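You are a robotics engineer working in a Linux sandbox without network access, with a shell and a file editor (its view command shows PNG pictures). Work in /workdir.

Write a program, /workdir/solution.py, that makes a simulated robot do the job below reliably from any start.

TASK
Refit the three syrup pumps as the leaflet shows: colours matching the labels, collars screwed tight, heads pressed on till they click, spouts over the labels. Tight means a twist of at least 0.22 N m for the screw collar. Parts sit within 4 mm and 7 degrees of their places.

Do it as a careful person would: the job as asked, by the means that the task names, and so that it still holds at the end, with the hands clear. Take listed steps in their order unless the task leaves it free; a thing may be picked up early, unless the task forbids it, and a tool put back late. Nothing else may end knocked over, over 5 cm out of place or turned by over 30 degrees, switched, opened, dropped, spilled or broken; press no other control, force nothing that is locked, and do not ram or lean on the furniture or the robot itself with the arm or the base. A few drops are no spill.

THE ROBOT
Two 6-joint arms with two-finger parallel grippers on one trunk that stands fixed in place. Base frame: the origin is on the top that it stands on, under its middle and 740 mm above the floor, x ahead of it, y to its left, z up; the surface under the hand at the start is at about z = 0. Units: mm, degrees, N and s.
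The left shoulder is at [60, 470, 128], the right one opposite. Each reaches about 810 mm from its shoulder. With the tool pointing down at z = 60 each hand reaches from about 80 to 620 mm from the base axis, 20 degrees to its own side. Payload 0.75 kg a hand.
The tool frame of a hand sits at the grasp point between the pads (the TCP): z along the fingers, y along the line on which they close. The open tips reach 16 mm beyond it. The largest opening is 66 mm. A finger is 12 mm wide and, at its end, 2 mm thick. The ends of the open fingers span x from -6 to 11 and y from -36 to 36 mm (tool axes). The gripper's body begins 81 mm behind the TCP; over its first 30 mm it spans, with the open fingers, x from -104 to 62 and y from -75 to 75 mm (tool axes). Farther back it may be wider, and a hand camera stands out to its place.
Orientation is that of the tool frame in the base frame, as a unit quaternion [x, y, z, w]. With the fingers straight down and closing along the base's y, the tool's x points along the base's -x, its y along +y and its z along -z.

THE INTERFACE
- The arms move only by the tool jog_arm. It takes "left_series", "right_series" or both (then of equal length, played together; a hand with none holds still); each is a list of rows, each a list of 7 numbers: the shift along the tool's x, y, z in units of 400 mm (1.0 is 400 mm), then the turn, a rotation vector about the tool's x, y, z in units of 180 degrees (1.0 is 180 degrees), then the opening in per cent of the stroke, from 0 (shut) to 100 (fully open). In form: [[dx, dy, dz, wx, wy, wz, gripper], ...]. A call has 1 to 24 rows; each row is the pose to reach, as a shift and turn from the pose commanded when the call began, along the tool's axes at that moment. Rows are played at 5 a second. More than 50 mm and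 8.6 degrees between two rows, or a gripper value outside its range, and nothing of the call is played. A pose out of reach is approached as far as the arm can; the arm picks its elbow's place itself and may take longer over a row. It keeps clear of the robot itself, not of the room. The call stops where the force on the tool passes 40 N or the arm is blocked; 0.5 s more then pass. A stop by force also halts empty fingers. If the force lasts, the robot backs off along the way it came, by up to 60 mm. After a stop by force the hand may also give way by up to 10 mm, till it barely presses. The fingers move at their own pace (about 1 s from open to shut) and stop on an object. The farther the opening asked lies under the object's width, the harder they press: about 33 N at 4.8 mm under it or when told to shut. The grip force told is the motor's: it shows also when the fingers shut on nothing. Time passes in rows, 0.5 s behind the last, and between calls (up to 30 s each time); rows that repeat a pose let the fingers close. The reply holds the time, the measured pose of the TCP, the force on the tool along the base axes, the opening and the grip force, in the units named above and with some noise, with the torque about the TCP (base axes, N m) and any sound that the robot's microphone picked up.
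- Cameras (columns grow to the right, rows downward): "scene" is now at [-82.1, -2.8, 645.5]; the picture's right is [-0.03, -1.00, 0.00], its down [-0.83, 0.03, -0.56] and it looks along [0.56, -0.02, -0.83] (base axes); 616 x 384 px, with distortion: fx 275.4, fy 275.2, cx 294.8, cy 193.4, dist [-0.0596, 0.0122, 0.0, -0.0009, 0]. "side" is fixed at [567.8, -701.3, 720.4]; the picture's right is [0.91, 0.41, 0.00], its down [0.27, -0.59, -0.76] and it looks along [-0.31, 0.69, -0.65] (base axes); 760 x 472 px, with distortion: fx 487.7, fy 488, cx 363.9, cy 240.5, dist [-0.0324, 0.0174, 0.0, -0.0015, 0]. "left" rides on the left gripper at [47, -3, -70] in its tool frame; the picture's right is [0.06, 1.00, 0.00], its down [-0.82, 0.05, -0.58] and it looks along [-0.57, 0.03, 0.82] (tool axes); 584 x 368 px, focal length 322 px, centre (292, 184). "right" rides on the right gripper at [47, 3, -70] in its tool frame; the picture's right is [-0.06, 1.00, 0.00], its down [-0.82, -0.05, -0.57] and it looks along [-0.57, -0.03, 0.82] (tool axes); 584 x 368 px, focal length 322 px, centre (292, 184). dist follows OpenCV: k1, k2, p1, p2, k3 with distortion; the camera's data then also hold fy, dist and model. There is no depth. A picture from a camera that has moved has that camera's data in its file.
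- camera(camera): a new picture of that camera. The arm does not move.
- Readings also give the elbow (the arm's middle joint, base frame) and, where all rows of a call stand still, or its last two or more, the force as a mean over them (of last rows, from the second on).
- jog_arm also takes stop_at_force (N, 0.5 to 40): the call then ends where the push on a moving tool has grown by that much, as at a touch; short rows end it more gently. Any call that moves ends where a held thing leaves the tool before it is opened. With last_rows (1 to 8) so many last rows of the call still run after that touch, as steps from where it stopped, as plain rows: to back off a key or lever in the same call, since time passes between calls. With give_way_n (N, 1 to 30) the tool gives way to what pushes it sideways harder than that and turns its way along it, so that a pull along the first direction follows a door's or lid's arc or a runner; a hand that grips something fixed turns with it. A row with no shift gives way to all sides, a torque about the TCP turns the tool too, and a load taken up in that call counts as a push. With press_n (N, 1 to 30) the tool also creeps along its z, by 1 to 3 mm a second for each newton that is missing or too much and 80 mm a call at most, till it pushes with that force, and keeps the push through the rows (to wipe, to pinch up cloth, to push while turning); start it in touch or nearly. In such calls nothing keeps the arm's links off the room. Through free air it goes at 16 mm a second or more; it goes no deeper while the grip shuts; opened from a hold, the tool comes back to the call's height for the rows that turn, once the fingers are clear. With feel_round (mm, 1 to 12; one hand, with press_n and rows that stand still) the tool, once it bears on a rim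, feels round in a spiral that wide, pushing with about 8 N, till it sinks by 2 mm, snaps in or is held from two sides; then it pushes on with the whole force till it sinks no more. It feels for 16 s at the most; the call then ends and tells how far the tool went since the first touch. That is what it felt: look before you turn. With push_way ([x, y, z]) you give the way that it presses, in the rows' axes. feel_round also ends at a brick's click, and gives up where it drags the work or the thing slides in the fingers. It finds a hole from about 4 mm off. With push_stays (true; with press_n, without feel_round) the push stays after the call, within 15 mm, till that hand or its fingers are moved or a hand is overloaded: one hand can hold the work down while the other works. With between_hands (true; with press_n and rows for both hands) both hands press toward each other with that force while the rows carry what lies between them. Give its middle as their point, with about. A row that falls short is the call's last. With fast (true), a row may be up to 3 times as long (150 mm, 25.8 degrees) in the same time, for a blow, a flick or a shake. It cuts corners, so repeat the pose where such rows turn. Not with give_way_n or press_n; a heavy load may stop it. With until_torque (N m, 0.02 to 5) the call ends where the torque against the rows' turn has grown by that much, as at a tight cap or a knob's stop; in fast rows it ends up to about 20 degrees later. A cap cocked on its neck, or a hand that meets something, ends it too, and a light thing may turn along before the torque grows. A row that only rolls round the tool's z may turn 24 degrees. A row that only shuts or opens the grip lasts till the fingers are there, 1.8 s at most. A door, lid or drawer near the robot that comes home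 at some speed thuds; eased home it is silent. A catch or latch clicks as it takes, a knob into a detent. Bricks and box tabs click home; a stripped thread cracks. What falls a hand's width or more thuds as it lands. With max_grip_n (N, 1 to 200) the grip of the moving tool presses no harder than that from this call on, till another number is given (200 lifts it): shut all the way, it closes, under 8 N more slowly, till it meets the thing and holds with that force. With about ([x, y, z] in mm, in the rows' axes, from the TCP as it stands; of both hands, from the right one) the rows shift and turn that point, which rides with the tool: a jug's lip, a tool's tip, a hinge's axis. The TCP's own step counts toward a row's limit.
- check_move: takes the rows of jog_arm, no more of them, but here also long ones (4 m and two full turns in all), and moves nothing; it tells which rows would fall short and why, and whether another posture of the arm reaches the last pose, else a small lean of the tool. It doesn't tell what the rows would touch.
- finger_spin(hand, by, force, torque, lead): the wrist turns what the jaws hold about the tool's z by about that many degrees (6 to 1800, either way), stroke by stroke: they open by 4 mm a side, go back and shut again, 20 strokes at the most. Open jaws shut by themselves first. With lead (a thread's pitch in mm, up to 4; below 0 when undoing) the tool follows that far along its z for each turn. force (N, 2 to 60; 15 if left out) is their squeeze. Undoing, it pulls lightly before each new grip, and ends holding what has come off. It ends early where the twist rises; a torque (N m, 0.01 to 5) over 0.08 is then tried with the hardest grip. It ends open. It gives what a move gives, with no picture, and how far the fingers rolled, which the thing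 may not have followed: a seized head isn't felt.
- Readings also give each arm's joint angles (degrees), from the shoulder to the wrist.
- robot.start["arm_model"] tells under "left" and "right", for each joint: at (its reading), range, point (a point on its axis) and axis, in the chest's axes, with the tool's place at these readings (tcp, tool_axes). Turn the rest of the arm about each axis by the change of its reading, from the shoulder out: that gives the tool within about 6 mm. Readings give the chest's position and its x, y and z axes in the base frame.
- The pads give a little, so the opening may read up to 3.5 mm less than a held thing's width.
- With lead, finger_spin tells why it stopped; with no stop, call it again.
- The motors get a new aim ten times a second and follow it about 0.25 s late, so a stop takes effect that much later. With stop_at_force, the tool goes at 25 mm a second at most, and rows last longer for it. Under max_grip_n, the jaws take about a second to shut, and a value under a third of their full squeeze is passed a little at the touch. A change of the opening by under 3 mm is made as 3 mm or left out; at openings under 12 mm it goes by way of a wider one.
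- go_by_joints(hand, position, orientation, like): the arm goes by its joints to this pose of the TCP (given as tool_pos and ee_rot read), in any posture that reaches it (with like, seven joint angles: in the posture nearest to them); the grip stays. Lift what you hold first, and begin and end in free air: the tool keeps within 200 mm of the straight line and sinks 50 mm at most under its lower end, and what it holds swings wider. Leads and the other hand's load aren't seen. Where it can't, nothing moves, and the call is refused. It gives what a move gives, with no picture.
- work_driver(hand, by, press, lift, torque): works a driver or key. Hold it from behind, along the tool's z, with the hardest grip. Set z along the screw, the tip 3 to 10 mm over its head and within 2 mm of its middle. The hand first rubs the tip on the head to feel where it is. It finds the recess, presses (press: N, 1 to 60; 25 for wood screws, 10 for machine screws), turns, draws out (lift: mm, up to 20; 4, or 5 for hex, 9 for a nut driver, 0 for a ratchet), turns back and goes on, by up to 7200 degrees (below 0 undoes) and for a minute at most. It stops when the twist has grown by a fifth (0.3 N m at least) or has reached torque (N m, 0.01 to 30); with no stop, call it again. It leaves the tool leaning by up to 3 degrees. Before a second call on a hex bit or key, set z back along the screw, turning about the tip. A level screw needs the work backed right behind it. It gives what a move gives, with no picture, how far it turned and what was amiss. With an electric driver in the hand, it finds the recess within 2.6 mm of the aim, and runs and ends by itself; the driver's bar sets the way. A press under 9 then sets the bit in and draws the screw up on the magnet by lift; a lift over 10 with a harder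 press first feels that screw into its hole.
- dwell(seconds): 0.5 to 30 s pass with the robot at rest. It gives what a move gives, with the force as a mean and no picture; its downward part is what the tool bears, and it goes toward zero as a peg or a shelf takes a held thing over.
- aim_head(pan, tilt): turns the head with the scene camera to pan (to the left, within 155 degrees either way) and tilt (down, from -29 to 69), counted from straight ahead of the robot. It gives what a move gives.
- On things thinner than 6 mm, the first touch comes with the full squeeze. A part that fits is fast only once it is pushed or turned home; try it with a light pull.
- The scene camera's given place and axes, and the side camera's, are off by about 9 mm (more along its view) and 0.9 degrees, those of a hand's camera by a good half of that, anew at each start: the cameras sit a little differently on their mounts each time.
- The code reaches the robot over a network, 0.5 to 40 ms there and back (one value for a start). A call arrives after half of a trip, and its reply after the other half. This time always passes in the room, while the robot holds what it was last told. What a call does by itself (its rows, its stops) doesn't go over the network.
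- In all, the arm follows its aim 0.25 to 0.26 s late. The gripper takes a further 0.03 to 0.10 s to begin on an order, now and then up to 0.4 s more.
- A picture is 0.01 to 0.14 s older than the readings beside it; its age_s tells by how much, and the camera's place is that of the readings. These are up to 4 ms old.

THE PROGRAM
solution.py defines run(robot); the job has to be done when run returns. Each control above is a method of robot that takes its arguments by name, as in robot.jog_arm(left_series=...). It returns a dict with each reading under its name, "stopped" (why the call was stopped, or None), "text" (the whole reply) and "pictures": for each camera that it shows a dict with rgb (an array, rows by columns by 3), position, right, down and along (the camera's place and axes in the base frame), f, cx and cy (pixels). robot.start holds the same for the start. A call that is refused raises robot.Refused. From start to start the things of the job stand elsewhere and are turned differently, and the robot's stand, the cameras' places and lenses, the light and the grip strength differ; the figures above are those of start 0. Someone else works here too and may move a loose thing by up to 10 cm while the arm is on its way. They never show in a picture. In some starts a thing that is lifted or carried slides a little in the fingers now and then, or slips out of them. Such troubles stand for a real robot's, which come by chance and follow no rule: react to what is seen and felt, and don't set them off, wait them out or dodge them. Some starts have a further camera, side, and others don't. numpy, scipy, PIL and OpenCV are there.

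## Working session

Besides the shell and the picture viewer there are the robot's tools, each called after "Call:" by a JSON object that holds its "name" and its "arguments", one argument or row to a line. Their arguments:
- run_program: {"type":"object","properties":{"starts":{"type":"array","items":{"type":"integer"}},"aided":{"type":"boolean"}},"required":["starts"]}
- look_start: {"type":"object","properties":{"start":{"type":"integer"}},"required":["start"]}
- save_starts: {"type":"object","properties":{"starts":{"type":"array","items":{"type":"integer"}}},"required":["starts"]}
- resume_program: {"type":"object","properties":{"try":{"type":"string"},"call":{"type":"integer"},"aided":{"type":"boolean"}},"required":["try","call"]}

Start 0 reads:
time: 0.0
left_tool_pos: [314.3, 277.2, 332.2]
left_ee_rot: [0.001, 1.0, 0.005, -0.008]
left_wrist_force: [0.1, -0.3, 0.0]
left_torque: [0.02, -0.02, -0.02]
left_finger_gap: 65.9
left_grip_force: 0.1
left_joint angles: [37.1, -3.6, 0.0, 74.0, 0.1, 110.7, 37.0]
left_elbow: [91.9, 445.9, 431.1]
right_tool_pos: [300.4, -470.3, 324.3]
right_ee_rot: [0.001, 1.0, -0.001, -0.008]
right_wrist_force: [-0.3, 0.0, -0.4]
right_torque: [-0.03, 0.02, 0.03]
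right_finger_gap: 65.9
right_grip_force: 0.0
right_joint angles: [0.0, -19.0, 0.0, 91.0, -0.1, 109.0, 0.0]
right_elbow: [18.1, -470.0, 430.9]
chest position: [0.0, 0.0, 128.0]
chest axes: [[1.0, 0.0, 0.0], [0.0, 1.0, 0.0], [0.0, 0.0, 1.0]]
head pan, tilt: [-2.0, 56.2]
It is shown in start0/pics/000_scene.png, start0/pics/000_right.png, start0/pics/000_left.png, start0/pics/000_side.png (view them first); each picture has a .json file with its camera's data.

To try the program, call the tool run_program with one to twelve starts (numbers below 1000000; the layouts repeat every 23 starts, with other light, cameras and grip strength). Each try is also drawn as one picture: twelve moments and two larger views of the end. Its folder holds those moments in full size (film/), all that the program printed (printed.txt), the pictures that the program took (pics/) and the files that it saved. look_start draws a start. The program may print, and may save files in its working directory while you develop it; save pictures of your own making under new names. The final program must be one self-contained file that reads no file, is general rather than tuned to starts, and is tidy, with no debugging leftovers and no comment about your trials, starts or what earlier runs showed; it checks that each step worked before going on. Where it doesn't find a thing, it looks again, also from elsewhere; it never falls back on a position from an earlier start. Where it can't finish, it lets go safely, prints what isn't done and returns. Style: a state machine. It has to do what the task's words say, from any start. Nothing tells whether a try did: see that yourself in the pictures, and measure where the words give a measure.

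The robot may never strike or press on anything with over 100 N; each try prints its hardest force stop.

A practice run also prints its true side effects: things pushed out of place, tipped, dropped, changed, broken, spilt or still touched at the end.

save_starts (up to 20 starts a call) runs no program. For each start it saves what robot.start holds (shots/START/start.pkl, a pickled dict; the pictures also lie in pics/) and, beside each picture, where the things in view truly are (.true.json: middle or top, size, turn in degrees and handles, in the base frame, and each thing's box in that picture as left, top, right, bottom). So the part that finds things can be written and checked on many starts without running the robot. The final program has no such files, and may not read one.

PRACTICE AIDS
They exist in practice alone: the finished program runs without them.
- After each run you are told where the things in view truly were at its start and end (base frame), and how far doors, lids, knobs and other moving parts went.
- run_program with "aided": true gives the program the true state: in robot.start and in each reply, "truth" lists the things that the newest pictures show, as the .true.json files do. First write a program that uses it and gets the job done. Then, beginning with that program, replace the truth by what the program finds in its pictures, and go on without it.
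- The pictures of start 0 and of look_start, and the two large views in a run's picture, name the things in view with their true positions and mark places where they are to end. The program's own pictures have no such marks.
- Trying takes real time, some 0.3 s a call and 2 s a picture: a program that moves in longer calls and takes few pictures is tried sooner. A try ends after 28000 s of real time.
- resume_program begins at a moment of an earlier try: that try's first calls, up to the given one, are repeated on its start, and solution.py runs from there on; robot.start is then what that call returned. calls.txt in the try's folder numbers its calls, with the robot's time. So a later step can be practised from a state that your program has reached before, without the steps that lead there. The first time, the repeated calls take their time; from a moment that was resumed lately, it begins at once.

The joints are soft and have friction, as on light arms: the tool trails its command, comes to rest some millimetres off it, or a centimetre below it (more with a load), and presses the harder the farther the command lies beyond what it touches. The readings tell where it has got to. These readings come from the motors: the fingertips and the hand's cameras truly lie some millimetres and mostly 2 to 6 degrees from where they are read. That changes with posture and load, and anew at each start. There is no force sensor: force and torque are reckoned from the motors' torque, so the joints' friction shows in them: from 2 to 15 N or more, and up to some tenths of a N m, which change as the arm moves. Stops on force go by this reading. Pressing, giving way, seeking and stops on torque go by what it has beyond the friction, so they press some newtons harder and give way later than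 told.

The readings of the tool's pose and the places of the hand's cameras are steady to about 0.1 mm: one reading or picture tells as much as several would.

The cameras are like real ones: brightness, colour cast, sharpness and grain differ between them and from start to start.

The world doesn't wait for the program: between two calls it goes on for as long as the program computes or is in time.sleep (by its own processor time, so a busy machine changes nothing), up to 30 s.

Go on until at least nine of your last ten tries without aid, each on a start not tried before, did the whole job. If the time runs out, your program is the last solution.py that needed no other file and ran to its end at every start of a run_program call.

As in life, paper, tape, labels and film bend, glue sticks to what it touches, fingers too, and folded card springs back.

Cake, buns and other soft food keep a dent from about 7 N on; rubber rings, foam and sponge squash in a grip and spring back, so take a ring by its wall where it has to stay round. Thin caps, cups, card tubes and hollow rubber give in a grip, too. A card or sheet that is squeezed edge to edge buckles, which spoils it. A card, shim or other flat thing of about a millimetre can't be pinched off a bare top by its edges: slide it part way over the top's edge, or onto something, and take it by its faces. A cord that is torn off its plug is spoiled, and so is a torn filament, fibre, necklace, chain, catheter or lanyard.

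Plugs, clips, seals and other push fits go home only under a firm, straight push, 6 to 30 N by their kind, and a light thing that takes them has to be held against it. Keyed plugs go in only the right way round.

```bash
cd /workdir; ls -laR . | head -50; cat start0/pics/*.json; nproc; free -g; python3 --version; pip list 2>/dev/null | head -50
```

```text
.:
total 16
drwxr-xr-x  4 agent agent 4096 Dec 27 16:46 .
drwxr-xr-x 22 root  root  4096 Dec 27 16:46 ..
drwxr-xr-x  2 agent agent 4096 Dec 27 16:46 pics
drwxr-xr-x  3 agent agent 4096 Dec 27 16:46 start0

./pics:
total 8
drwxr-xr-x 2 agent agent 4096 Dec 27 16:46 .
drwxr-xr-x 4 agent agent 4096 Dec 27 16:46 ..

./start0:
total 12
drwxr-xr-x 3 agent agent 4096 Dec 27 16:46 .
drwxr-xr-x 4 agent agent 4096 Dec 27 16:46 ..
drwxr-xr-x 2 agent agent 4096 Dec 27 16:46 pics

./start0/pics:
total 1320
drwxr-xr-x 2 agent agent   4096 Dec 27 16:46 .
drwxr-xr-x 3 agent agent   4096 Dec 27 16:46 ..
-rw-r--r-- 1 agent agent    195 Jan  1  1970 000_left.json
-rw-r--r-- 1 agent agent 252205 Jan  1  1970 000_left.png
-rw-r--r-- 1 agent agent    196 Jan  1  1970 000_right.json
-rw-r--r-- 1 agent agent 290217 Jan  1  1970 000_right.png
-rw-r--r-- 1 agent agent    269 Jan  1  1970 000_scene.json
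-rw-r--r-- 1 agent agent 362100 Jan  1  1970 000_scene.png
-rw-r--r-- 1 agent agent    269 Jan  1  1970 000_side.json
-rw-r--r-- 1 agent agent 414034 Jan  1  1970 000_side.png
{"position": [268.3, 273.9, 403.0], "right": [-0.0573, 0.9983, 0.0116], "down": [0.8255, 0.0408, 0.5629], "along": [0.5614, 0.0418, -0.8265], "f": 322.5, "cx": 292.0, "cy": 184.0, "age_s": 0.084}{"position": [254.0, -466.5, 395.7], "right": [0.0619, 0.9981, -0.0015], "down": [0.826, -0.0503, 0.5615], "along": [0.5604, -0.036, -0.8274], "f": 322.5, "cx": 292.0, "cy": 184.0, "age_s": 0.103}{"position": [-82.1, -2.8, 645.5], "right": [-0.0349, -0.9994, 0.0], "down": [-0.8305, 0.029, -0.5562], "along": [0.5559, -0.0194, -0.831], "f": 275.4, "cx": 294.8, "cy": 193.4, "fy": 275.2, "dist": [-0.0596, 0.0122, 0.0, -0.0009, 0], "model": "radial", "age_s": 0.082}{"position": [567.8, -701.3, 720.4], "right": [0.9106, 0.4132, 0.0], "down": [0.2687, -0.592, -0.7598], "along": [-0.314, 0.6919, -0.6501], "f": 487.7, "cx": 363.9, "cy": 240.5, "fy": 488.0, "dist": [-0.0324, 0.0174, 0.0, -0.0015, 0], "model": "radial", "age_s": 0.084}2
               total        used        free      shared  buff/cache   available
Mem:               3           0           3           0           0           3
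Swap:              0           0           0
Python 3.13.15
```

View /workdir/start0/pics/000_scene.png

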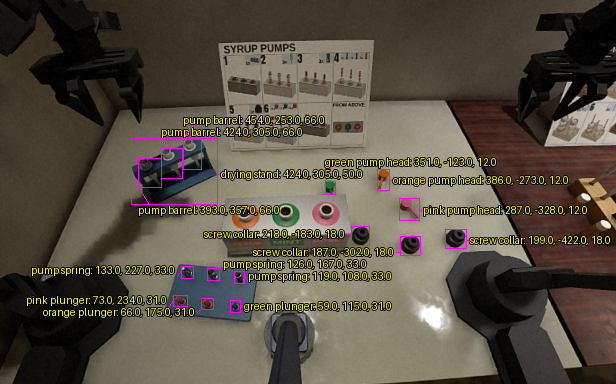

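View /workdir/start0/pics/000_right.png

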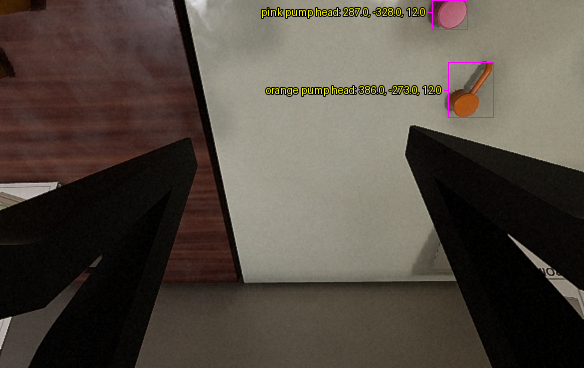

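View /workdir/start0/pics/000_left.png

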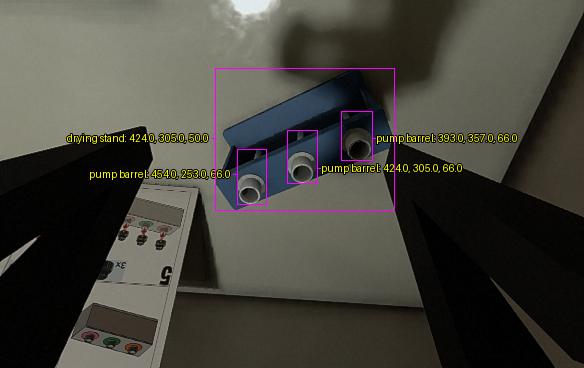

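View /workdir/start0/pics/000_side.png

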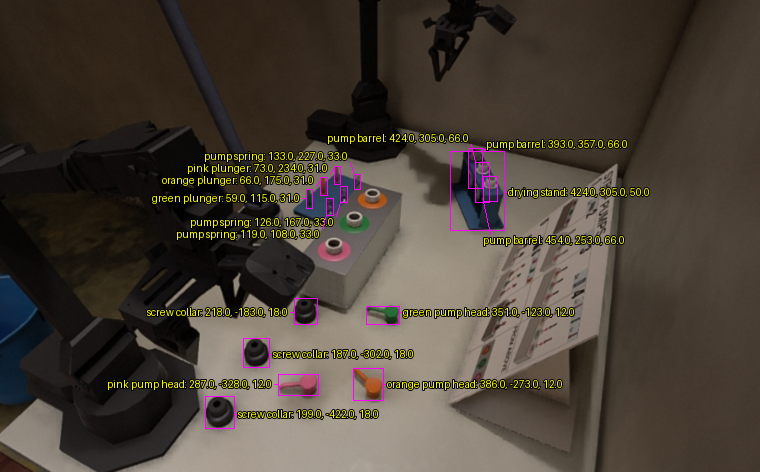

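Call:
{"name": "save_starts", "arguments": {
  "starts": [0,1,2,3,4,5,6,7,8,9,10,11,12,13,14,15,16,17,18,19]
}}

```text
shots/0: start.pkl, pics/000_scene.true.json, pics/000_right.true.json, pics/000_left.true.json, pics/000_side.true.json
shots/1: start.pkl, pics/000_scene.true.json, pics/000_right.true.json, pics/000_left.true.json, pics/000_side.true.json
shots/2: start.pkl, pics/000_scene.true.json, pics/000_right.true.json, pics/000_left.true.json, pics/000_side.true.json
shots/3: start.pkl, pics/000_scene.true.json, pics/000_right.true.json, pics/000_left.true.json, pics/000_side.true.json
shots/4: start.pkl, pics/000_scene.true.json, pics/000_right.true.json, pics/000_left.true.json, pics/000_side.true.json
shots/5: start.pkl, pics/000_scene.true.json, pics/000_right.true.json, pics/000_left.true.json, pics/000_side.true.json
shots/6: start.pkl, pics/000_scene.true.json, pics/000_right.true.json, pics/000_left.true.json, pics/000_side.true.json
shots/7: start.pkl, pics/000_scene.true.json, pics/000_right.true.json, pics/000_left.true.json, pics/000_side.true.json
shots/8: start.pkl, pics/000_scene.true.json, pics/000_right.true.json, pics/000_left.true.json, pics/000_side.true.json
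shots/9: start.pkl, pics/000_scene.true.json, pics/000_right.true.json, pics/000_left.true.json, pics/000_side.true.json
shots/10: start.pkl, pics/000_scene.true.json, pics/000_right.true.json, pics/000_left.true.json, pics/000_side.true.json
shots/11: start.pkl, pics/000_scene.true.json, pics/000_right.true.json, pics/000_left.true.json, pics/000_side.true.json
shots/12: start.pkl, pics/000_scene.true.json, pics/000_right.true.json, pics/000_left.true.json, pics/000_side.true.json
shots/13: start.pkl, pics/000_scene.true.json, pics/000_right.true.json, pics/000_left.true.json, pics/000_side.true.json
shots/14: start.pkl, pics/000_scene.true.json, pics/000_right.true.json, pics/000_left.true.json, pics/000_side.true.json
shots/15: start.pkl, pics/000_scene.true.json, pics/000_right.true.json, pics/000_left.true.json, pics/000_side.true.json
shots/16: start.pkl, pics/000_scene.true.json, pics/000_right.true.json, pics/000_left.true.json, pics/000_side.true.json
shots/17: start.pkl, pics/000_scene.true.json, pics/000_right.true.json, pics/000_left.true.json, pics/000_side.true.json
shots/18: start.pkl, pics/000_scene.true.json, pics/000_right.true.json, pics/000_left.true.json, pics/000_side.true.json
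shots/19: start.pkl, pics/000_scene.true.json, pics/000_right.true.json, pics/000_left.true.json, pics/000_side.true.json
```

```bash
cd /workdir; ls shots shots/0 shots/0/pics; cat shots/0/pics/*scene.true.json; python3 -c "
import cv2, scipy, numpy; print(cv2.__version__, scipy.__version__, numpy.__version__)"; python3 -m pip list 2>/dev/null
```

```text
shots:
0
1
10
11
12
13
14
15
16
17
18
19
2
3
4
5
6
7
8
9

shots/0:
pics
start.pkl

shots/0/pics:
000_left.json
000_left.png
000_left.true.json
000_right.json
000_right.png
000_right.true.json
000_scene.json
000_scene.png
000_scene.true.json
000_side.json
000_side.png
000_side.true.json
{"time_s": 0.0, "things": [{"name": "pump barrel", "centre": [393.0, 357.0, 66.0], "size": [30.0, 30.0, 108.0], "yaw": -59.0, "tilt": 0, "foot_top_z": [12.0, 120.0], "box": [138, 158, 161, 187]}, {"name": "pump spring", "centre": [133.0, 227.0, 33.0], "size": [15.0, 14.0, 40.0], "yaw": -97.0, "tilt": 0, "foot_top_z": [13.0, 53.0], "box": [181, 266, 193, 278]}, {"name": "orange plunger", "centre": [66.0, 175.0, 31.0], "size": [16.0, 16.0, 52.0], "yaw": -97.0, "tilt": 0, "foot_top_z": [5.0, 57.0], "box": [201, 298, 213, 309]}, {"name": "pump barrel", "centre": [424.0, 305.0, 66.0], "size": [30.0, 30.0, 108.0], "yaw": -59.0, "tilt": 0, "foot_top_z": [12.0, 120.0], "box": [161, 148, 182, 178]}, {"name": "pump spring", "centre": [126.0, 167.0, 33.0], "size": [15.0, 14.0, 40.0], "yaw": -97.0, "tilt": 0, "foot_top_z": [13.0, 53.0], "box": [207, 268, 219, 280]}, {"name": "green plunger", "centre": [59.0, 115.0, 31.0], "size": [16.0, 16.0, 52.0], "yaw": -97.0, "tilt": 0, "foot_top_z": [5.0, 57.0], "box": [230, 300, 240, 312]}, {"name": "pump barrel", "centre": [454.0, 253.0, 66.0], "size": [30.0, 30.0, 108.0], "yaw": -59.0, "tilt": 0, "foot_top_z":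 [12.0, 120.0], "box": [183, 139, 201, 169]}, {"name": "pump spring", "centre": [119.0, 108.0, 33.0], "size": [15.0, 14.0, 40.0], "yaw": -97.0, "tilt": 0, "foot_top_z": [13.0, 53.0], "box": [234, 271, 244, 283]}, {"name": "pink plunger", "centre": [73.0, 234.0, 31.0], "size": [16.0, 16.0, 52.0], "yaw": -97.0, "tilt": 0, "foot_top_z": [5.0, 57.0], "box": [173, 295, 187, 306]}, {"name": "screw collar", "centre": [218.0, -183.0, 18.0], "size": [42.0, 42.0, 36.0], "yaw": 90.0, "tilt": 0, "foot_top_z": [0.0, 36.0], "box": [351, 226, 369, 245]}, {"name": "orange pump head", "centre": [386.0, -273.0, 12.0], "size": [29.0, 65.0, 24.0], "yaw": -115.0, "tilt": 0, "foot_top_z": [0.0, 24.0], "box": [377, 169, 389, 190]}, {"name": "screw collar", "centre": [187.0, -302.0, 18.0], "size": [42.0, 42.0, 36.0], "yaw": 107.0, "tilt": 0, "foot_top_z": [0.0, 36.0], "box": [400, 236, 420, 255]}, {"name": "green pump head", "centre": [351.0, -123.0, 12.0], "size": [29.0, 65.0, 24.0], "yaw": -85.0, "tilt": 0, "foot_top_z": [0.0, 24.0], "box": [325, 181, 335, 194]}, {"name": "screw collar", "centre": [199.0, -422.0, 18.0], "size": [42.0, 42.0, 36.0], "yaw": 125.0, "tilt": 0, "foot_top_z": [0.0, 36.0], "box": [445, 229, 466, 248]}, {"name": "pink pump head", "centre": [287.0, -328.0, 12.0], "size": [29.0, 65.0, 24.0], "yaw": -61.0, "tilt": 0, "foot_top_z": [0.0, 24.0], "box": [399, 198, 419, 220]}, {"name": "drying stand", "centre": [424.0, 305.0, 50.0], "size": [190.0, 85.0, 100.0], "yaw": -59.0, "tilt": 0, "foot_top_z": [0.0, 100.0], "box": [131, 138, 217, 204]}]}4.12.0 1.16.1 2.3.5
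```

```bash
cd /workdir; mkdir -p dev; cat > dev/mont.py <<'E'
import cv2, numpy as np, sys
def mont(files, cols, out, scale=1.0, gamma=1.0, labels=None):
    ims=[]
    for i,f in enumerate(files):
        im=cv2.imread(f) if isinstance(f,str) else f
        if gamma!=1: im=(255*(im/255.)**gamma).astype(np.uint8)
        if scale!=1: im=cv2.resize(im,None,fx=scale,fy=scale,interpolation=cv2.INTER_CUBIC if scale>1 else cv2.INTER_AREA)
        im=np.ascontiguousarray(im)
        if labels: cv2.putText(im,str(labels[i]),(4,16),0,0.55,(0,255,255),1)
        ims.append(im)
    h=max(i.shape[0] for i in ims); w=max(i.shape[1] for i in ims)
    rows=(len(ims)+cols-1)//cols
    M=np.zeros((rows*h,cols*w,3),np.uint8)
    for k,im in enumerate(ims):
        M[k//cols*h:k//cols*h+im.shape[0],k%cols*w:k%cols*w+im.shape[1]]=im
    cv2.imwrite(out,M)
E
cd dev; python3 -c "
from mont import *
mont([f'../shots/{i}/pics/000_scene.png' for i in range(9)],3,'m1.png',labels=list(range(9)))
mont([f'../shots/{i}/pics/000_scene.png' for i in range(9,18)],3,'m2.png',labels=list(range(9,18)))
import pickle
d=pickle.load(open('../shots/0/start.pkl','rb'))
for k,v in d.items():
    if k!='pictures': print(k,v)
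print({k:list(v) for k,v in d['pictures'].items()})
"
```

```text
stopped None
text time: 0.0
left_tool_pos: [314.3, 277.2, 332.2]
left_ee_rot: [0.001, 1.0, 0.005, -0.008]
left_wrist_force: [0.1, -0.3, 0.0]
left_torque: [0.02, -0.02, -0.02]
left_finger_gap: 65.9
left_grip_force: 0.1
left_joint angles: [37.1, -3.6, 0.0, 74.0, 0.1, 110.7, 37.0]
left_elbow: [91.9, 445.9, 431.1]
right_tool_pos: [300.4, -470.3, 324.3]
right_ee_rot: [0.001, 1.0, -0.001, -0.008]
right_wrist_force: [-0.3, 0.0, -0.4]
right_torque: [-0.03, 0.02, 0.03]
right_finger_gap: 65.9
right_grip_force: 0.0
right_joint angles: [0.0, -19.0, 0.0, 91.0, -0.1, 109.0, 0.0]
right_elbow: [18.1, -470.0, 430.9]
chest position: [0.0, 0.0, 128.0]
chest axes: [[1.0, 0.0, 0.0], [0.0, 1.0, 0.0], [0.0, 0.0, 1.0]]
head pan, tilt: [-2.0, 56.2]
time 0.0
left_tool_pos [314.3, 277.2, 332.2]
left_ee_rot [0.001, 1.0, 0.005, -0.008]
left_wrist_force [0.1, -0.3, 0.0]
left_torque [0.02, -0.02, -0.02]
left_finger_gap 65.9
left_grip_force 0.1
left_joint angles [37.1, -3.6, 0.0, 74.0, 0.1, 110.7, 37.0]
left_elbow [91.9, 445.9, 431.1]
right_tool_pos [300.4, -470.3, 324.3]
right_ee_rot [0.001, 1.0, -0.001, -0.008]
right_wrist_force [-0.3, 0.0, -0.4]
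right_torque [-0.03, 0.02, 0.03]
right_finger_gap 65.9
right_grip_force 0.0
right_joint angles [0.0, -19.0, 0.0, 91.0, -0.1, 109.0, 0.0]
right_elbow [18.1, -470.0, 430.9]
chest position [0.0, 0.0, 128.0]
chest axes [[1.0, 0.0, 0.0], [0.0, 1.0, 0.0], [0.0, 0.0, 1.0]]
head pan, tilt [-2.0, 56.2]
arm_model {'left': {'at': [37.13, -3.62, 0.0, 74.0, 0.07, 110.75, 37.03], 'range': [[-175.0, 175.0], [-104.0, 70.0], [0.0, 0.0], [2.0, 178.0], [-175.0, 175.0], [-105.0, 126.0], [-175.0, 175.0]], 'point': [[60.0, 470.0, -48.0], [60.0, 470.0, 0.0], [60.0, 470.0, 0.0], [92.3, 445.6, 303.2], [242.4, 331.9, 370.4], [317.5, 275.0, 404.0], [315.8, 276.1, 299.2]], 'axis': [[0.0, 0.0, -1.0], [0.6037, 0.7972, 0.0], [0.0, 0.0, 0.0], [0.6037, 0.7972, 0.0], [-0.7509, 0.5686, -0.3358], [0.604, 0.797, -0.0012], [0.0164, -0.0109, 0.9998]], 'slides': [False, False, False, False, False, False, False], 'tcp': [314.4, 277.2, 204.2], 'tool_axes': [[-0.9999, 0.0014, 0.0156], [0.0016, 0.9999, 0.0108], [-0.0156, 0.0109, -0.9998]]}, 'right': {'at': [-0.01, -19.04, 0.0, 91.01, -0.05, 109.02, -0.01], 'range': [[-175.0, 175.0], [-104.0, 70.0], [0.0, 0.0], [2.0, 178.0], [-175.0, 175.0], [-105.0, 126.0], [-175.0, 175.0]], 'point': [[60.0, -470.0, -48.0], [60.0, -470.0, 0.0], [60.0, -470.0, 0.0], [18.4, -470.0, 303.1], [208.6, -470.0, 365.0], [303.7, -470.0, 395.9], [301.9, -470.1, 291.2]], 'axis': [[0.0, 0.0, 1.0], [0.0001, 1.0, 0.0], [0.0, 0.0, 0.0], [0.0001, 1.0, 0.0], [0.9509, -0.0001, 0.3095], [0.0004, 1.0, -0.0009], [-0.0174, -0.0009, -0.9998]], 'slides': [False, False, False, False, False, False, False], 'tcp': [300.3, -470.2, 196.2], 'tool_axes': [[-0.9999, 0.001, 0.0166], [0.001, 1.0, -0.0009], [-0.0166, -0.0009, -0.9999]]}}
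{'scene': ['position', 'right', 'down', 'along', 'f', 'cx', 'cy', 'fy', 'dist', 'model', 'age_s', 'rgb'], 'right': ['position', 'right', 'down', 'along', 'f', 'cx', 'cy', 'age_s', 'rgb'], 'left': ['position', 'right', 'down', 'along', 'f', 'cx', 'cy', 'age_s', 'rgb'], 'side': ['position', 'right', 'down', 'along', 'f', 'cx', 'cy', 'fy', 'dist', 'model', 'age_s', 'rgb']}
```

View /workdir/dev/m1.png

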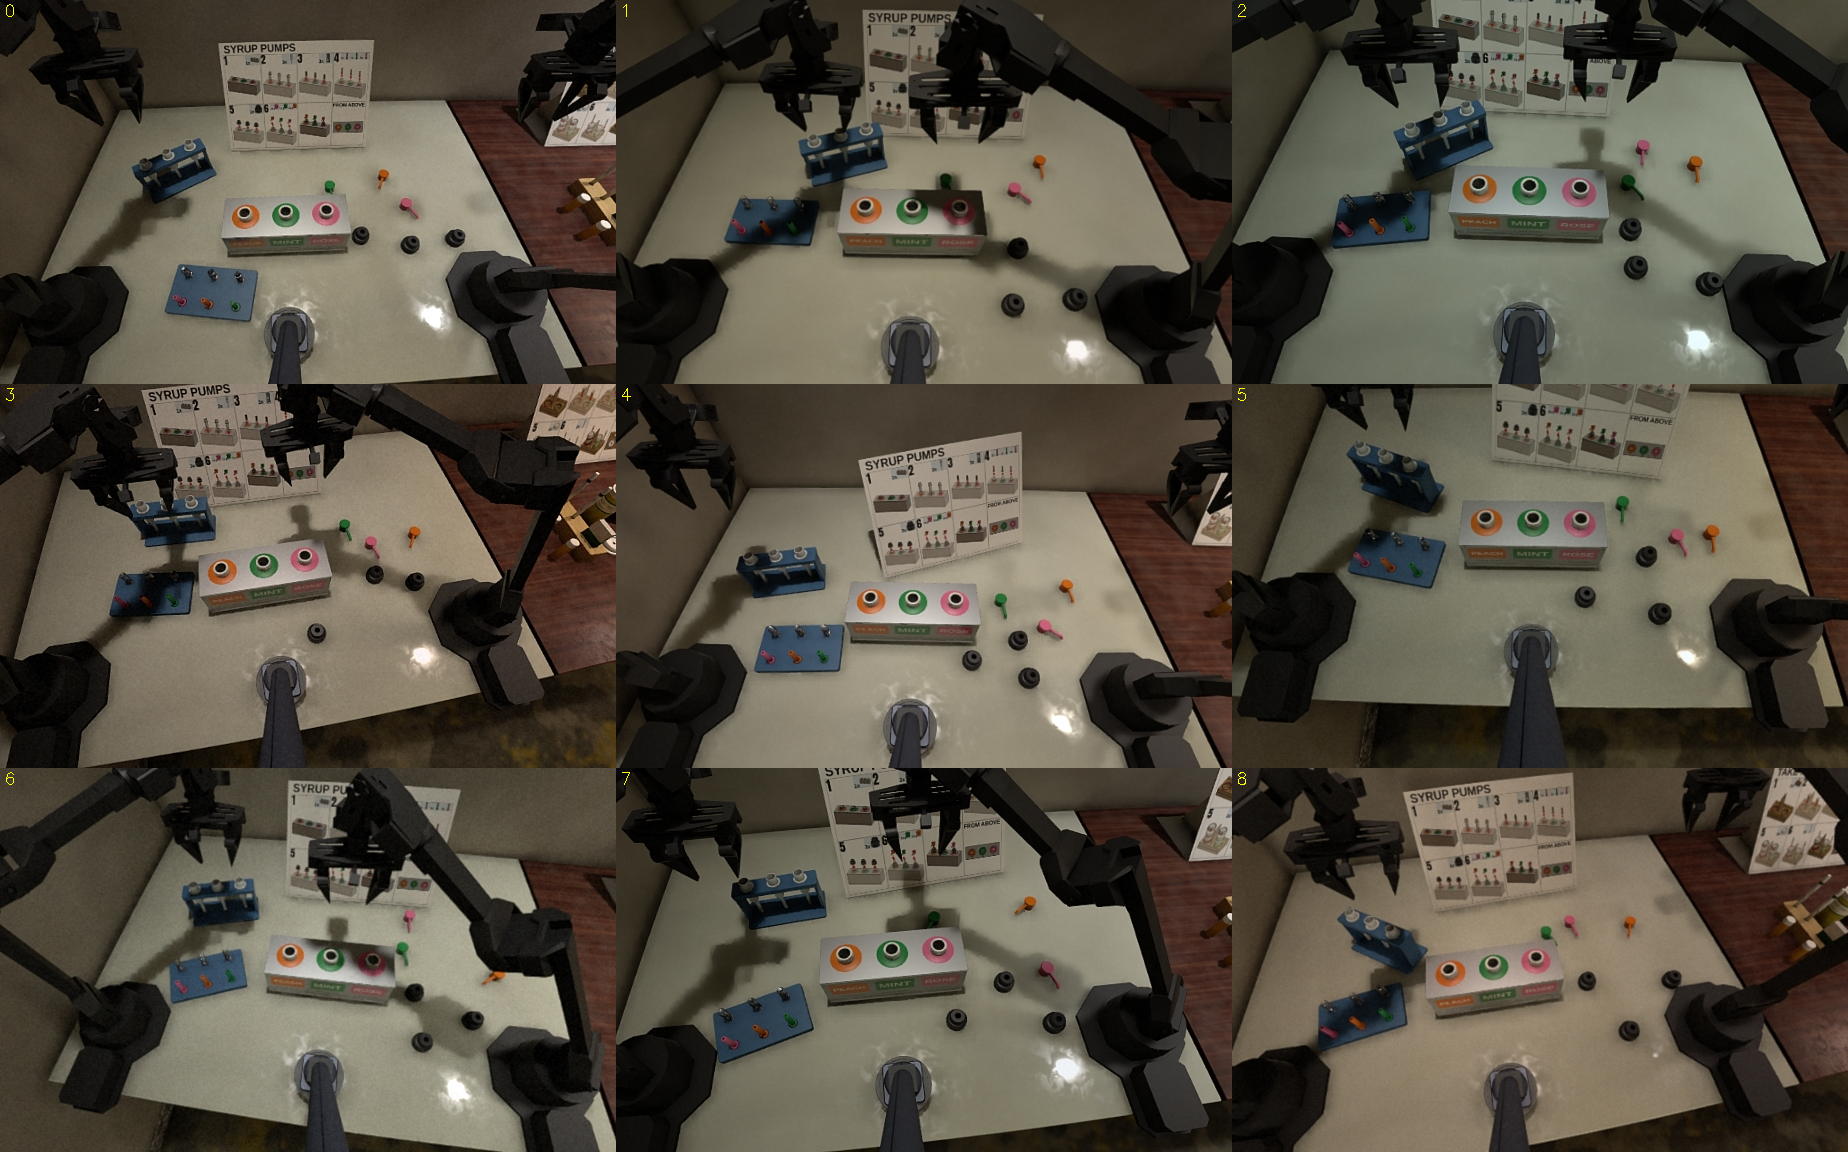

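View /workdir/dev/m2.png

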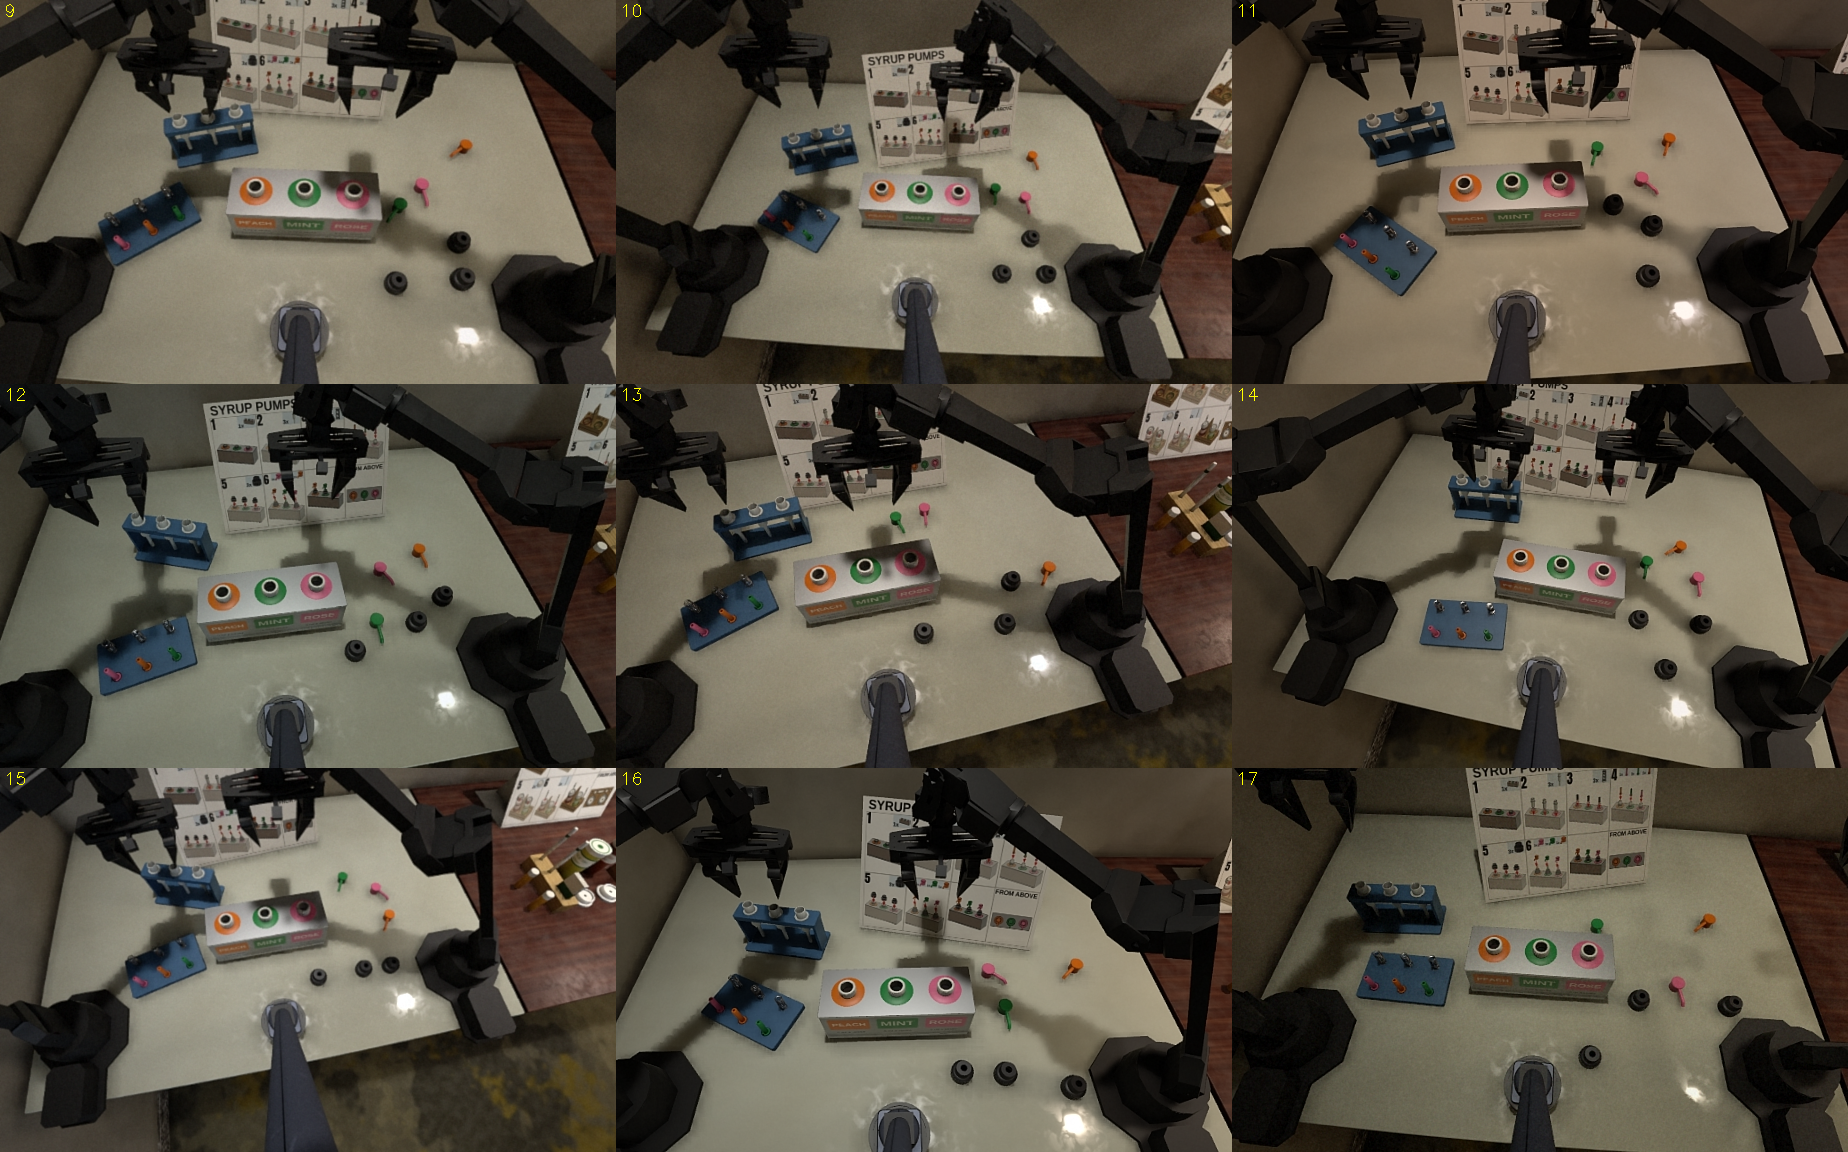

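Call:
{"name": "save_starts", "arguments": {
  "starts": [20,21,22,23,24,25,26,27,28,29,30,31,32,33,34,35,36,37,38,39]
}}

```text
shots/20: start.pkl, pics/000_scene.true.json, pics/000_right.true.json, pics/000_left.true.json, pics/000_side.true.json
shots/21: start.pkl, pics/000_scene.true.json, pics/000_right.true.json, pics/000_left.true.json, pics/000_side.true.json
shots/22: start.pkl, pics/000_scene.true.json, pics/000_right.true.json, pics/000_left.true.json, pics/000_side.true.json
shots/23: start.pkl, pics/000_scene.true.json, pics/000_right.true.json, pics/000_left.true.json, pics/000_side.true.json
shots/24: start.pkl, pics/000_scene.true.json, pics/000_right.true.json, pics/000_left.true.json, pics/000_side.true.json
shots/25: start.pkl, pics/000_scene.true.json, pics/000_right.true.json, pics/000_left.true.json, pics/000_side.true.json
shots/26: start.pkl, pics/000_scene.true.json, pics/000_right.true.json, pics/000_left.true.json, pics/000_side.true.json
shots/27: start.pkl, pics/000_scene.true.json, pics/000_right.true.json, pics/000_left.true.json, pics/000_side.true.json
shots/28: start.pkl, pics/000_scene.true.json, pics/000_right.true.json, pics/000_left.true.json, pics/000_side.true.json
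shots/29: start.pkl, pics/000_scene.true.json, pics/000_right.true.json, pics/000_left.true.json, pics/000_side.true.json
shots/30: start.pkl, pics/000_scene.true.json, pics/000_right.true.json, pics/000_left.true.json, pics/000_side.true.json
shots/31: start.pkl, pics/000_scene.true.json, pics/000_right.true.json, pics/000_left.true.json, pics/000_side.true.json
shots/32: start.pkl, pics/000_scene.true.json, pics/000_right.true.json, pics/000_left.true.json, pics/000_side.true.json
shots/33: start.pkl, pics/000_scene.true.json, pics/000_right.true.json, pics/000_left.true.json, pics/000_side.true.json
shots/34: start.pkl, pics/000_scene.true.json, pics/000_right.true.json, pics/000_left.true.json, pics/000_side.true.json
shots/35: start.pkl, pics/000_scene.true.json, pics/000_right.true.json, pics/000_left.true.json, pics/000_side.true.json
shots/36: start.pkl, pics/000_scene.true.json, pics/000_right.true.json, pics/000_left.true.json, pics/000_side.true.json
shots/37: start.pkl, pics/000_scene.true.json, pics/000_right.true.json, pics/000_left.true.json, pics/000_side.true.json
shots/38: start.pkl, pics/000_scene.true.json, pics/000_right.true.json, pics/000_left.true.json, pics/000_side.true.json
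shots/39: start.pkl, pics/000_scene.true.json, pics/000_right.true.json, pics/000_left.true.json, pics/000_side.true.json
```

```bash
cd /workdir/dev; python3 -c "
import json,glob,pickle,numpy as np
for s in range(24):
    d=pickle.load(open(f'../shots/{s}/start.pkl','rb'))
    T={}
    for f in glob.glob(f'../shots/{s}/pics/*.true.json'):
        for t in json.load(open(f))['things']:
            T[(t['name'],tuple(t['centre']))]=t
    print(s,list(d['pictures']), 'sh',d['arm_model']['left']['point'][1],d['arm_model']['right']['point'][1],d['chest position'],d['left_tool_pos'],d['right_tool_pos'],d['pictures']['scene']['position'],d['pictures']['scene']['f'],d['pictures']['left']['f'],d['pictures']['right']['f'],d['pictures']['left']['rgb'].shape)
    print('   ',' | '.join('%s %d,%d %d'%(k[0].replace('pump ','').replace('screw ','')[:8],*k[1][:2],T[k]['yaw']) for k in sorted(T) if 'barrel' not in k[0] and 'spring' not in k[0]))
"
python3 -c "
import cv2
im=cv2.imread('../shots/4/pics/000_scene.png')[40:200,230:420]
cv2.imwrite('l.png',cv2.resize(im,None,fx=6,fy=6,interpolation=cv2.INTER_CUBIC))"
```

```text
0 ['scene', 'right', 'left', 'side'] sh [60.0, 470.0, 0.0] [60.0, -470.0, 0.0] [0.0, 0.0, 128.0] [314.3, 277.2, 332.2] [300.4, -470.3, 324.3] [-82.1  -2.8 645.5] 275.4 322.5 322.5 (368, 584, 3)
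    drying s 424,305 -59 | green pl 59,115 -97 | green he 351,-123 -85 | orange p 66,175 -97 | orange h 386,-273 -115 | pink plu 73,234 -97 | pink hea 287,-328 -61 | collar 187,-302 107 | collar 199,-422 125 | collar 218,-183 90
1 ['scene', 'right', 'left', 'side'] sh [60.0, 470.0, 0.0] [60.0, -470.0, 0.0] [-0.2, -0.1, 128.1] [316.7, 156.6, 252.6] [276.0, -80.7, 273.0] [-82.    0.7 645.6] 328.1 322.5 322.5 (368, 584, 3)
    drying s 428,166 -71 | green pl 227,253 -91 | green he 356,-83 -72 | orange p 228,313 -91 | orange h 417,-317 -91 | pink plu 229,373 -91 | pink hea 336,-252 -44 | collar 80,-196 122 | collar 90,-320 103 | collar 199,-225 81
2 ['scene', 'right', 'left', 'side'] sh [60.0, 470.0, 0.0] [60.0, -470.0, 0.0] [0.0, 0.0, 128.2] [305.5, 179.4, 252.8] [330.7, -121.6, 251.9] [-87.    2.5 640.5] 345.7 322.5 322.5 (368, 584, 3)
    drying s 394,189 -59 | green pl 191,233 -82 | green he 301,-221 -52 | orange p 183,292 -82 | orange h 355,-367 -94 | pink plu 175,352 -82 | pink hea 396,-253 -98 | collar 100,-339 125 | collar 128,-205 78 | collar 206,-203 89
3 ['scene', 'right', 'left', 'side'] sh [60.0, 470.0, 0.0] [60.0, -470.0, 0.0] [0.0, 0.1, 128.0] [299.6, 188.3, 253.5] [333.0, -112.7, 251.8] [-91.9 -11.5 636.9] 293.2 322.5 322.5 (368, 584, 3)
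    green pl 220,223 -97 | green he 355,-230 -84 | orange p 228,282 -97 | orange h 303,-400 -121 | pink plu 235,342 -97 | pink hea 289,-286 -79 | collar 93,-93 113 | collar 178,-359 80 | collar 214,-266 91 | syrup st 235,0 -90
4 ['scene', 'right', 'left', 'side'] sh [60.0, 470.0, 0.0] [60.0, -470.0, 0.0] [-0.0, -0.0, 128.0] [316.1, 366.4, 305.9] [300.2, -470.9, 323.8] [-80.8   2.2 647.1] 285.4 322.5 322.5 (368, 584, 3)
    drying s 351,335 -80 | green pl 134,195 -87 | green he 278,-221 -82 | orange p 131,255 -87 | orange h 324,-402 -84 | pink plu 128,315 -87 | pink hea 213,-327 -36 | collar 103,-253 96 | collar 140,-133 120 | collar 189,-245 116
5 ['scene', 'right', 'left', 'side'] sh [60.0, 470.0, 0.0] [60.0, -470.0, 0.0] [0.1, 0.1, 127.9] [334.1, 251.4, 253.8] [300.5, -469.4, 324.4] [-97.1   1.7 631.9] 323.3 322.5 322.5 (368, 584, 3)
    drying s 394,318 -111 | green pl 162,241 -100 | green he 327,-204 -95 | orange p 173,300 -100 | orange h 254,-399 -94 | pink plu 183,359 -100 | pink hea 243,-324 -70 | collar 82,-258 100 | collar 116,-108 116 | collar 210,-246 92
6 ['scene', 'right', 'left', 'side'] sh [60.0, 470.0, 0.0] [60.0, -470.0, 0.0] [0.0, -0.0, 127.8] [362.7, 256.1, 253.0] [287.3, -15.7, 250.2] [-88.4  10.2 639.7] 285.0 322.5 322.5 (368, 584, 3)
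    green pl 200,237 -69 | green he 323,-191 -76 | orange p 178,292 -69 | orange h 281,-408 -144 | pink plu 156,348 -69 | pink hea 433,-211 -92 | collar 100,-222 103 | collar 164,-342 62 | collar 219,-211 75 | syrup st 235,0 -90
7 ['scene', 'right', 'left', 'side'] sh [60.0, 470.0, 0.0] [60.0, -470.0, 0.0] [0.1, -0.1, 128.0] [319.3, 270.8, 274.9] [348.0, -55.4, 251.1] [-89.1  -5.9 638.7] 330.0 322.5 322.5 (368, 584, 3)
    green pl 144,214 -73 | green he 357,-96 -120 | orange p 127,272 -73 | orange h 386,-331 -149 | pink plu 110,329 -73 | pink hea 194,-338 -72 | collar 91,-315 62 | collar 119,-117 100 | collar 191,-233 102 | syrup st 235,0 -90
8 ['scene', 'right', 'left', 'side'] sh [60.0, 470.0, 0.0] [60.0, -470.0, 0.0] [-0.0, 0.2, 128.0] [304.7, 180.1, 285.3] [396.0, -470.0, 279.6] [-85.4 -12.9 643. ] 288.3 322.5 322.5 (368, 584, 3)
    drying s 394,266 -124 | green pl 195,248 -80 | green he 353,-152 -67 | orange p 185,307 -80 | orange h 350,-371 -114 | pink plu 175,366 -80 | pink hea 378,-219 -78 | collar 78,-271 58 | collar 181,-419 111 | collar 212,-213 122
9 ['scene', 'right', 'left', 'side'] sh [60.0, 470.0, 0.0] [60.0, -470.0, 0.0] [0.0, -0.0, 128.0] [299.5, 189.5, 253.4] [271.8, -97.1, 296.8] [-87.8   4.5 639.7] 342.6 322.5 322.5 (368, 584, 3)
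    drying s 411,211 -75 | green pl 215,255 -55 | green he 248,-192 -127 | orange p 181,304 -55 | orange h 417,-363 -143 | pink plu 147,353 -55 | pink hea 296,-259 -81 | collar 96,-179 59 | collar 108,-308 56 | collar 183,-316 85
10 ['scene', 'right', 'left', 'side'] sh [60.0, 470.0, 0.0] [60.0, -470.0, 0.0] [0.0, -0.1, 127.9] [269.4, 230.6, 337.9] [342.6, -81.1, 251.4] [-86.4   3.4 641.1] 264.9 322.5 322.5 (368, 584, 3)
    green pl 138,270 -113 | green he 292,-211 -95 | leaflet 512,-60 -77 | orange p 161,325 -113 | orange h 418,-345 -77 | pink plu 184,380 -113 | pink hea 269,-296 -83 | collar 75,-205 85 | collar 78,-313 117 | collar 167,-290 92
11 ['scene', 'right', 'left', 'side'] sh [60.0, 470.0, 0.0] [60.0, -470.0, 0.0] [0.2, 0.1, 127.9] [304.9, 180.4, 287.7] [273.2, -90.9, 275.5] [-88.   -4.  639.7] 329.3 322.5 322.5 (368, 584, 3)
    green pl 95,236 -125 | green he 362,-195 -112 | orange p 129,286 -125 | orange h 381,-375 -115 | pink plu 164,335 -125 | pink hea 275,-301 -51 | collar 70,-256 111 | collar 175,-288 108 | collar 228,-215 90 | syrup st 235,0 -90
12 ['scene', 'right', 'left', 'side'] sh [60.0, 470.0, 0.0] [60.0, -470.0, 0.0] [-0.0, -0.0, 128.1] [283.8, 212.9, 301.6] [339.2, -94.9, 251.7] [-83.6 -10.8 644.7] 330.8 322.5 322.5 (368, 584, 3)
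    green pl 158,202 -77 | green he 164,-215 -89 | orange p 145,261 -77 | orange h 333,-369 -84 | pink plu 131,319 -77 | pink hea 294,-265 -64 | collar 124,-156 88 | collar 168,-300 127 | collar 221,-380 106 | syrup st 235,0 -90
13 ['scene', 'right', 'left', 'side'] sh [60.0, 470.0, 0.0] [60.0, -470.0, 0.0] [-0.1, -0.2, 128.0] [336.4, 249.0, 253.1] [285.1, -40.3, 251.4] [-89.6 -15.7 639.6] 311.3 322.5 322.5 (368, 584, 3)
    green pl 246,245 -71 | green he 406,-98 -76 | orange p 226,302 -71 | orange h 191,-405 -129 | pink plu 206,358 -71 | pink hea 420,-169 -98 | collar 97,-268 101 | collar 113,-93 93 | collar 192,-318 105 | syrup st 235,0 -90
14 ['scene', 'right', 'left', 'side'] sh [60.0, 470.0, 0.0] [60.0, -470.0, 0.0] [0.1, 0.1, 128.1] [317.0, 156.1, 252.5] [336.7, -102.4, 251.6] [-90.6  13.5 638.3] 283.1 322.5 322.5 (368, 584, 3)
    green pl 75,133 -83 | green he 326,-216 -96 | orange p 67,192 -83 | orange h 400,-295 -143 | pink plu 59,251 -83 | pink hea 302,-348 -86 | collar 78,-261 113 | collar 182,-200 117 | collar 197,-346 90 | syrup st 235,0 -90
15 ['scene', 'right', 'left', 'side'] sh [60.0, 470.0, 0.0] [60.0, -470.0, 0.0] [-0.1, 0.2, 127.9] [300.2, 188.2, 253.0] [283.7, -49.7, 290.2] [-100.4  -11.   630.3] 262.5 322.5 322.5 (368, 584, 3)
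    drying s 412,207 -109 | green pl 186,211 -76 | green he 364,-232 -117 | orange p 171,269 -76 | orange h 216,-324 -122 | pink plu 156,327 -76 | pink hea 311,-335 -56 | collar 91,-293 115 | collar 94,-103 69 | collar 95,-221 103
16 ['scene', 'right', 'left', 'side'] sh [60.0, 470.0, 0.0] [60.0, -470.0, 0.0] [0.1, -0.2, 128.0] [349.6, 229.8, 253.3] [342.9, -78.0, 250.9] [-81.3  -2.9 646.4] 338.2 322.5 322.5 (368, 584, 3)
    drying s 439,263 -100 | green pl 198,264 -116 | green he 221,-226 -89 | orange p 225,318 -116 | orange h 327,-398 -141 | pink plu 251,372 -116 | pink hea 319,-218 -41 | collar 69,-323 84 | collar 100,-200 122 | collar 107,-119 106
17 ['scene', 'right', 'left', 'side'] sh [60.0, 470.0, 0.0] [60.0, -470.0, 0.0] [0.0, 0.1, 128.1] [313.8, 341.0, 320.0] [300.3, -469.8, 324.2] [-88.6   4.9 639.2] 325.6 322.5 322.5 (368, 584, 3)
    drying s 363,332 -88 | green pl 171,227 -92 | green he 349,-131 -78 | orange p 173,287 -92 | orange h 392,-386 -140 | pink plu 175,347 -92 | pink hea 209,-298 -81 | collar 62,-106 80 | collar 185,-403 99 | collar 186,-210 120
18 ['scene', 'right', 'left', 'side'] sh [60.0, 470.0, 0.0] [60.0, -470.0, 0.0] [0.1, 0.0, 128.0] [297.2, 192.7, 253.2] [276.7, -80.5, 288.9] [-95.4 -19.  635.3] 275.1 322.5 322.5 (368, 584, 3)
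    green pl 222,235 -116 | green he 400,-102 -85 | orange p 248,289 -116 | orange h 334,-398 -107 | pink plu 275,342 -116 | pink hea 309,-297 -44 | collar 118,-314 111 | collar 121,-201 79 | collar 218,-384 115 | syrup st 235,0 -90
19 ['scene', 'right', 'left', 'side'] sh [60.0, 470.0, 0.0] [60.0, -470.0, 0.0] [-0.1, 0.0, 128.0] [337.1, 247.7, 253.3] [277.6, -75.5, 278.4] [-85.5  -4.8 642.1] 327.2 322.5 322.5 (368, 584, 3)
    drying s 414,249 -126 | green pl 202,231 -82 | green he 413,-174 -74 | orange p 194,290 -82 | orange h 425,-274 -142 | pink plu 186,350 -82 | pink hea 307,-325 -37 | collar 115,-312 52 | collar 117,-230 69 | collar 223,-216 105
20 ['scene', 'right', 'left', 'side'] sh [60.0, 470.0, 0.0] [60.0, -470.0, 0.0] [0.1, 0.0, 128.0] [347.1, 232.6, 252.4] [345.0, -69.7, 251.0] [-92.5  -3.5 635.6] 319.4 322.5 322.5 (368, 584, 3)
    drying s 383,236 -67 | green pl 14,137 -84 | green he 308,-178 -116 | orange p 7,197 -84 | orange h 332,-293 -139 | pink plu 1,257 -84 | pink hea 143,-135 -73 | collar 80,-196 89 | collar 145,-204 70 | collar 170,-351 104
21 ['scene', 'right', 'left', 'side'] sh [60.0, 470.0, 0.0] [60.0, -470.0, 0.0] [0.1, 0.1, 128.1] [352.3, 353.3, 289.1] [300.5, -469.2, 324.3] [-97.8   1.2 631.5] 312.6 322.5 322.5 (368, 584, 3)
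    drying s 419,357 -97 | green pl 212,250 -63 | green he 351,-60 -96 | orange p 185,304 -63 | orange h 312,-337 -110 | pink plu 158,357 -63 | pink hea 315,-227 -37 | collar 91,-212 119 | collar 153,-367 91 | collar 175,-175 120
22 ['scene', 'right', 'left', 'side'] sh [60.0, 470.0, 0.0] [60.0, -470.0, 0.0] [-0.1, 0.0, 128.1] [285.9, 38.3, 251.4] [347.2, -314.6, 253.8] [-100.1    8.5  630.2] 284.2 322.5 322.5 (368, 584, 3)
    green pl 256,-235 97 | green he 73,206 121 | orange p 264,-294 97 | orange h -10,279 63 | pink plu 271,-354 97 | pink hea 120,272 86 | collar 207,276 -82 | collar 284,411 -105 | collar 293,183 -59 | syrup st 165,0 90
23 ['scene', 'right', 'left', 'side'] sh [60.0, 470.0, 0.0] [60.0, -470.0, 0.0] [-0.1, -0.1, 128.0] [356.2, 318.6, 275.9] [284.1, -40.0, 251.1] [-85.8  -6.1 641.8] 355.1 322.5 322.5 (368, 584, 3)
    green pl 59,115 -97 | green he 351,-123 -85 | orange p 66,175 -97 | orange h 386,-273 -115 | pink plu 73,234 -97 | pink hea 287,-328 -61 | collar 187,-302 107 | collar 199,-422 125 | collar 218,-183 90 | syrup st 235,0 -90
```

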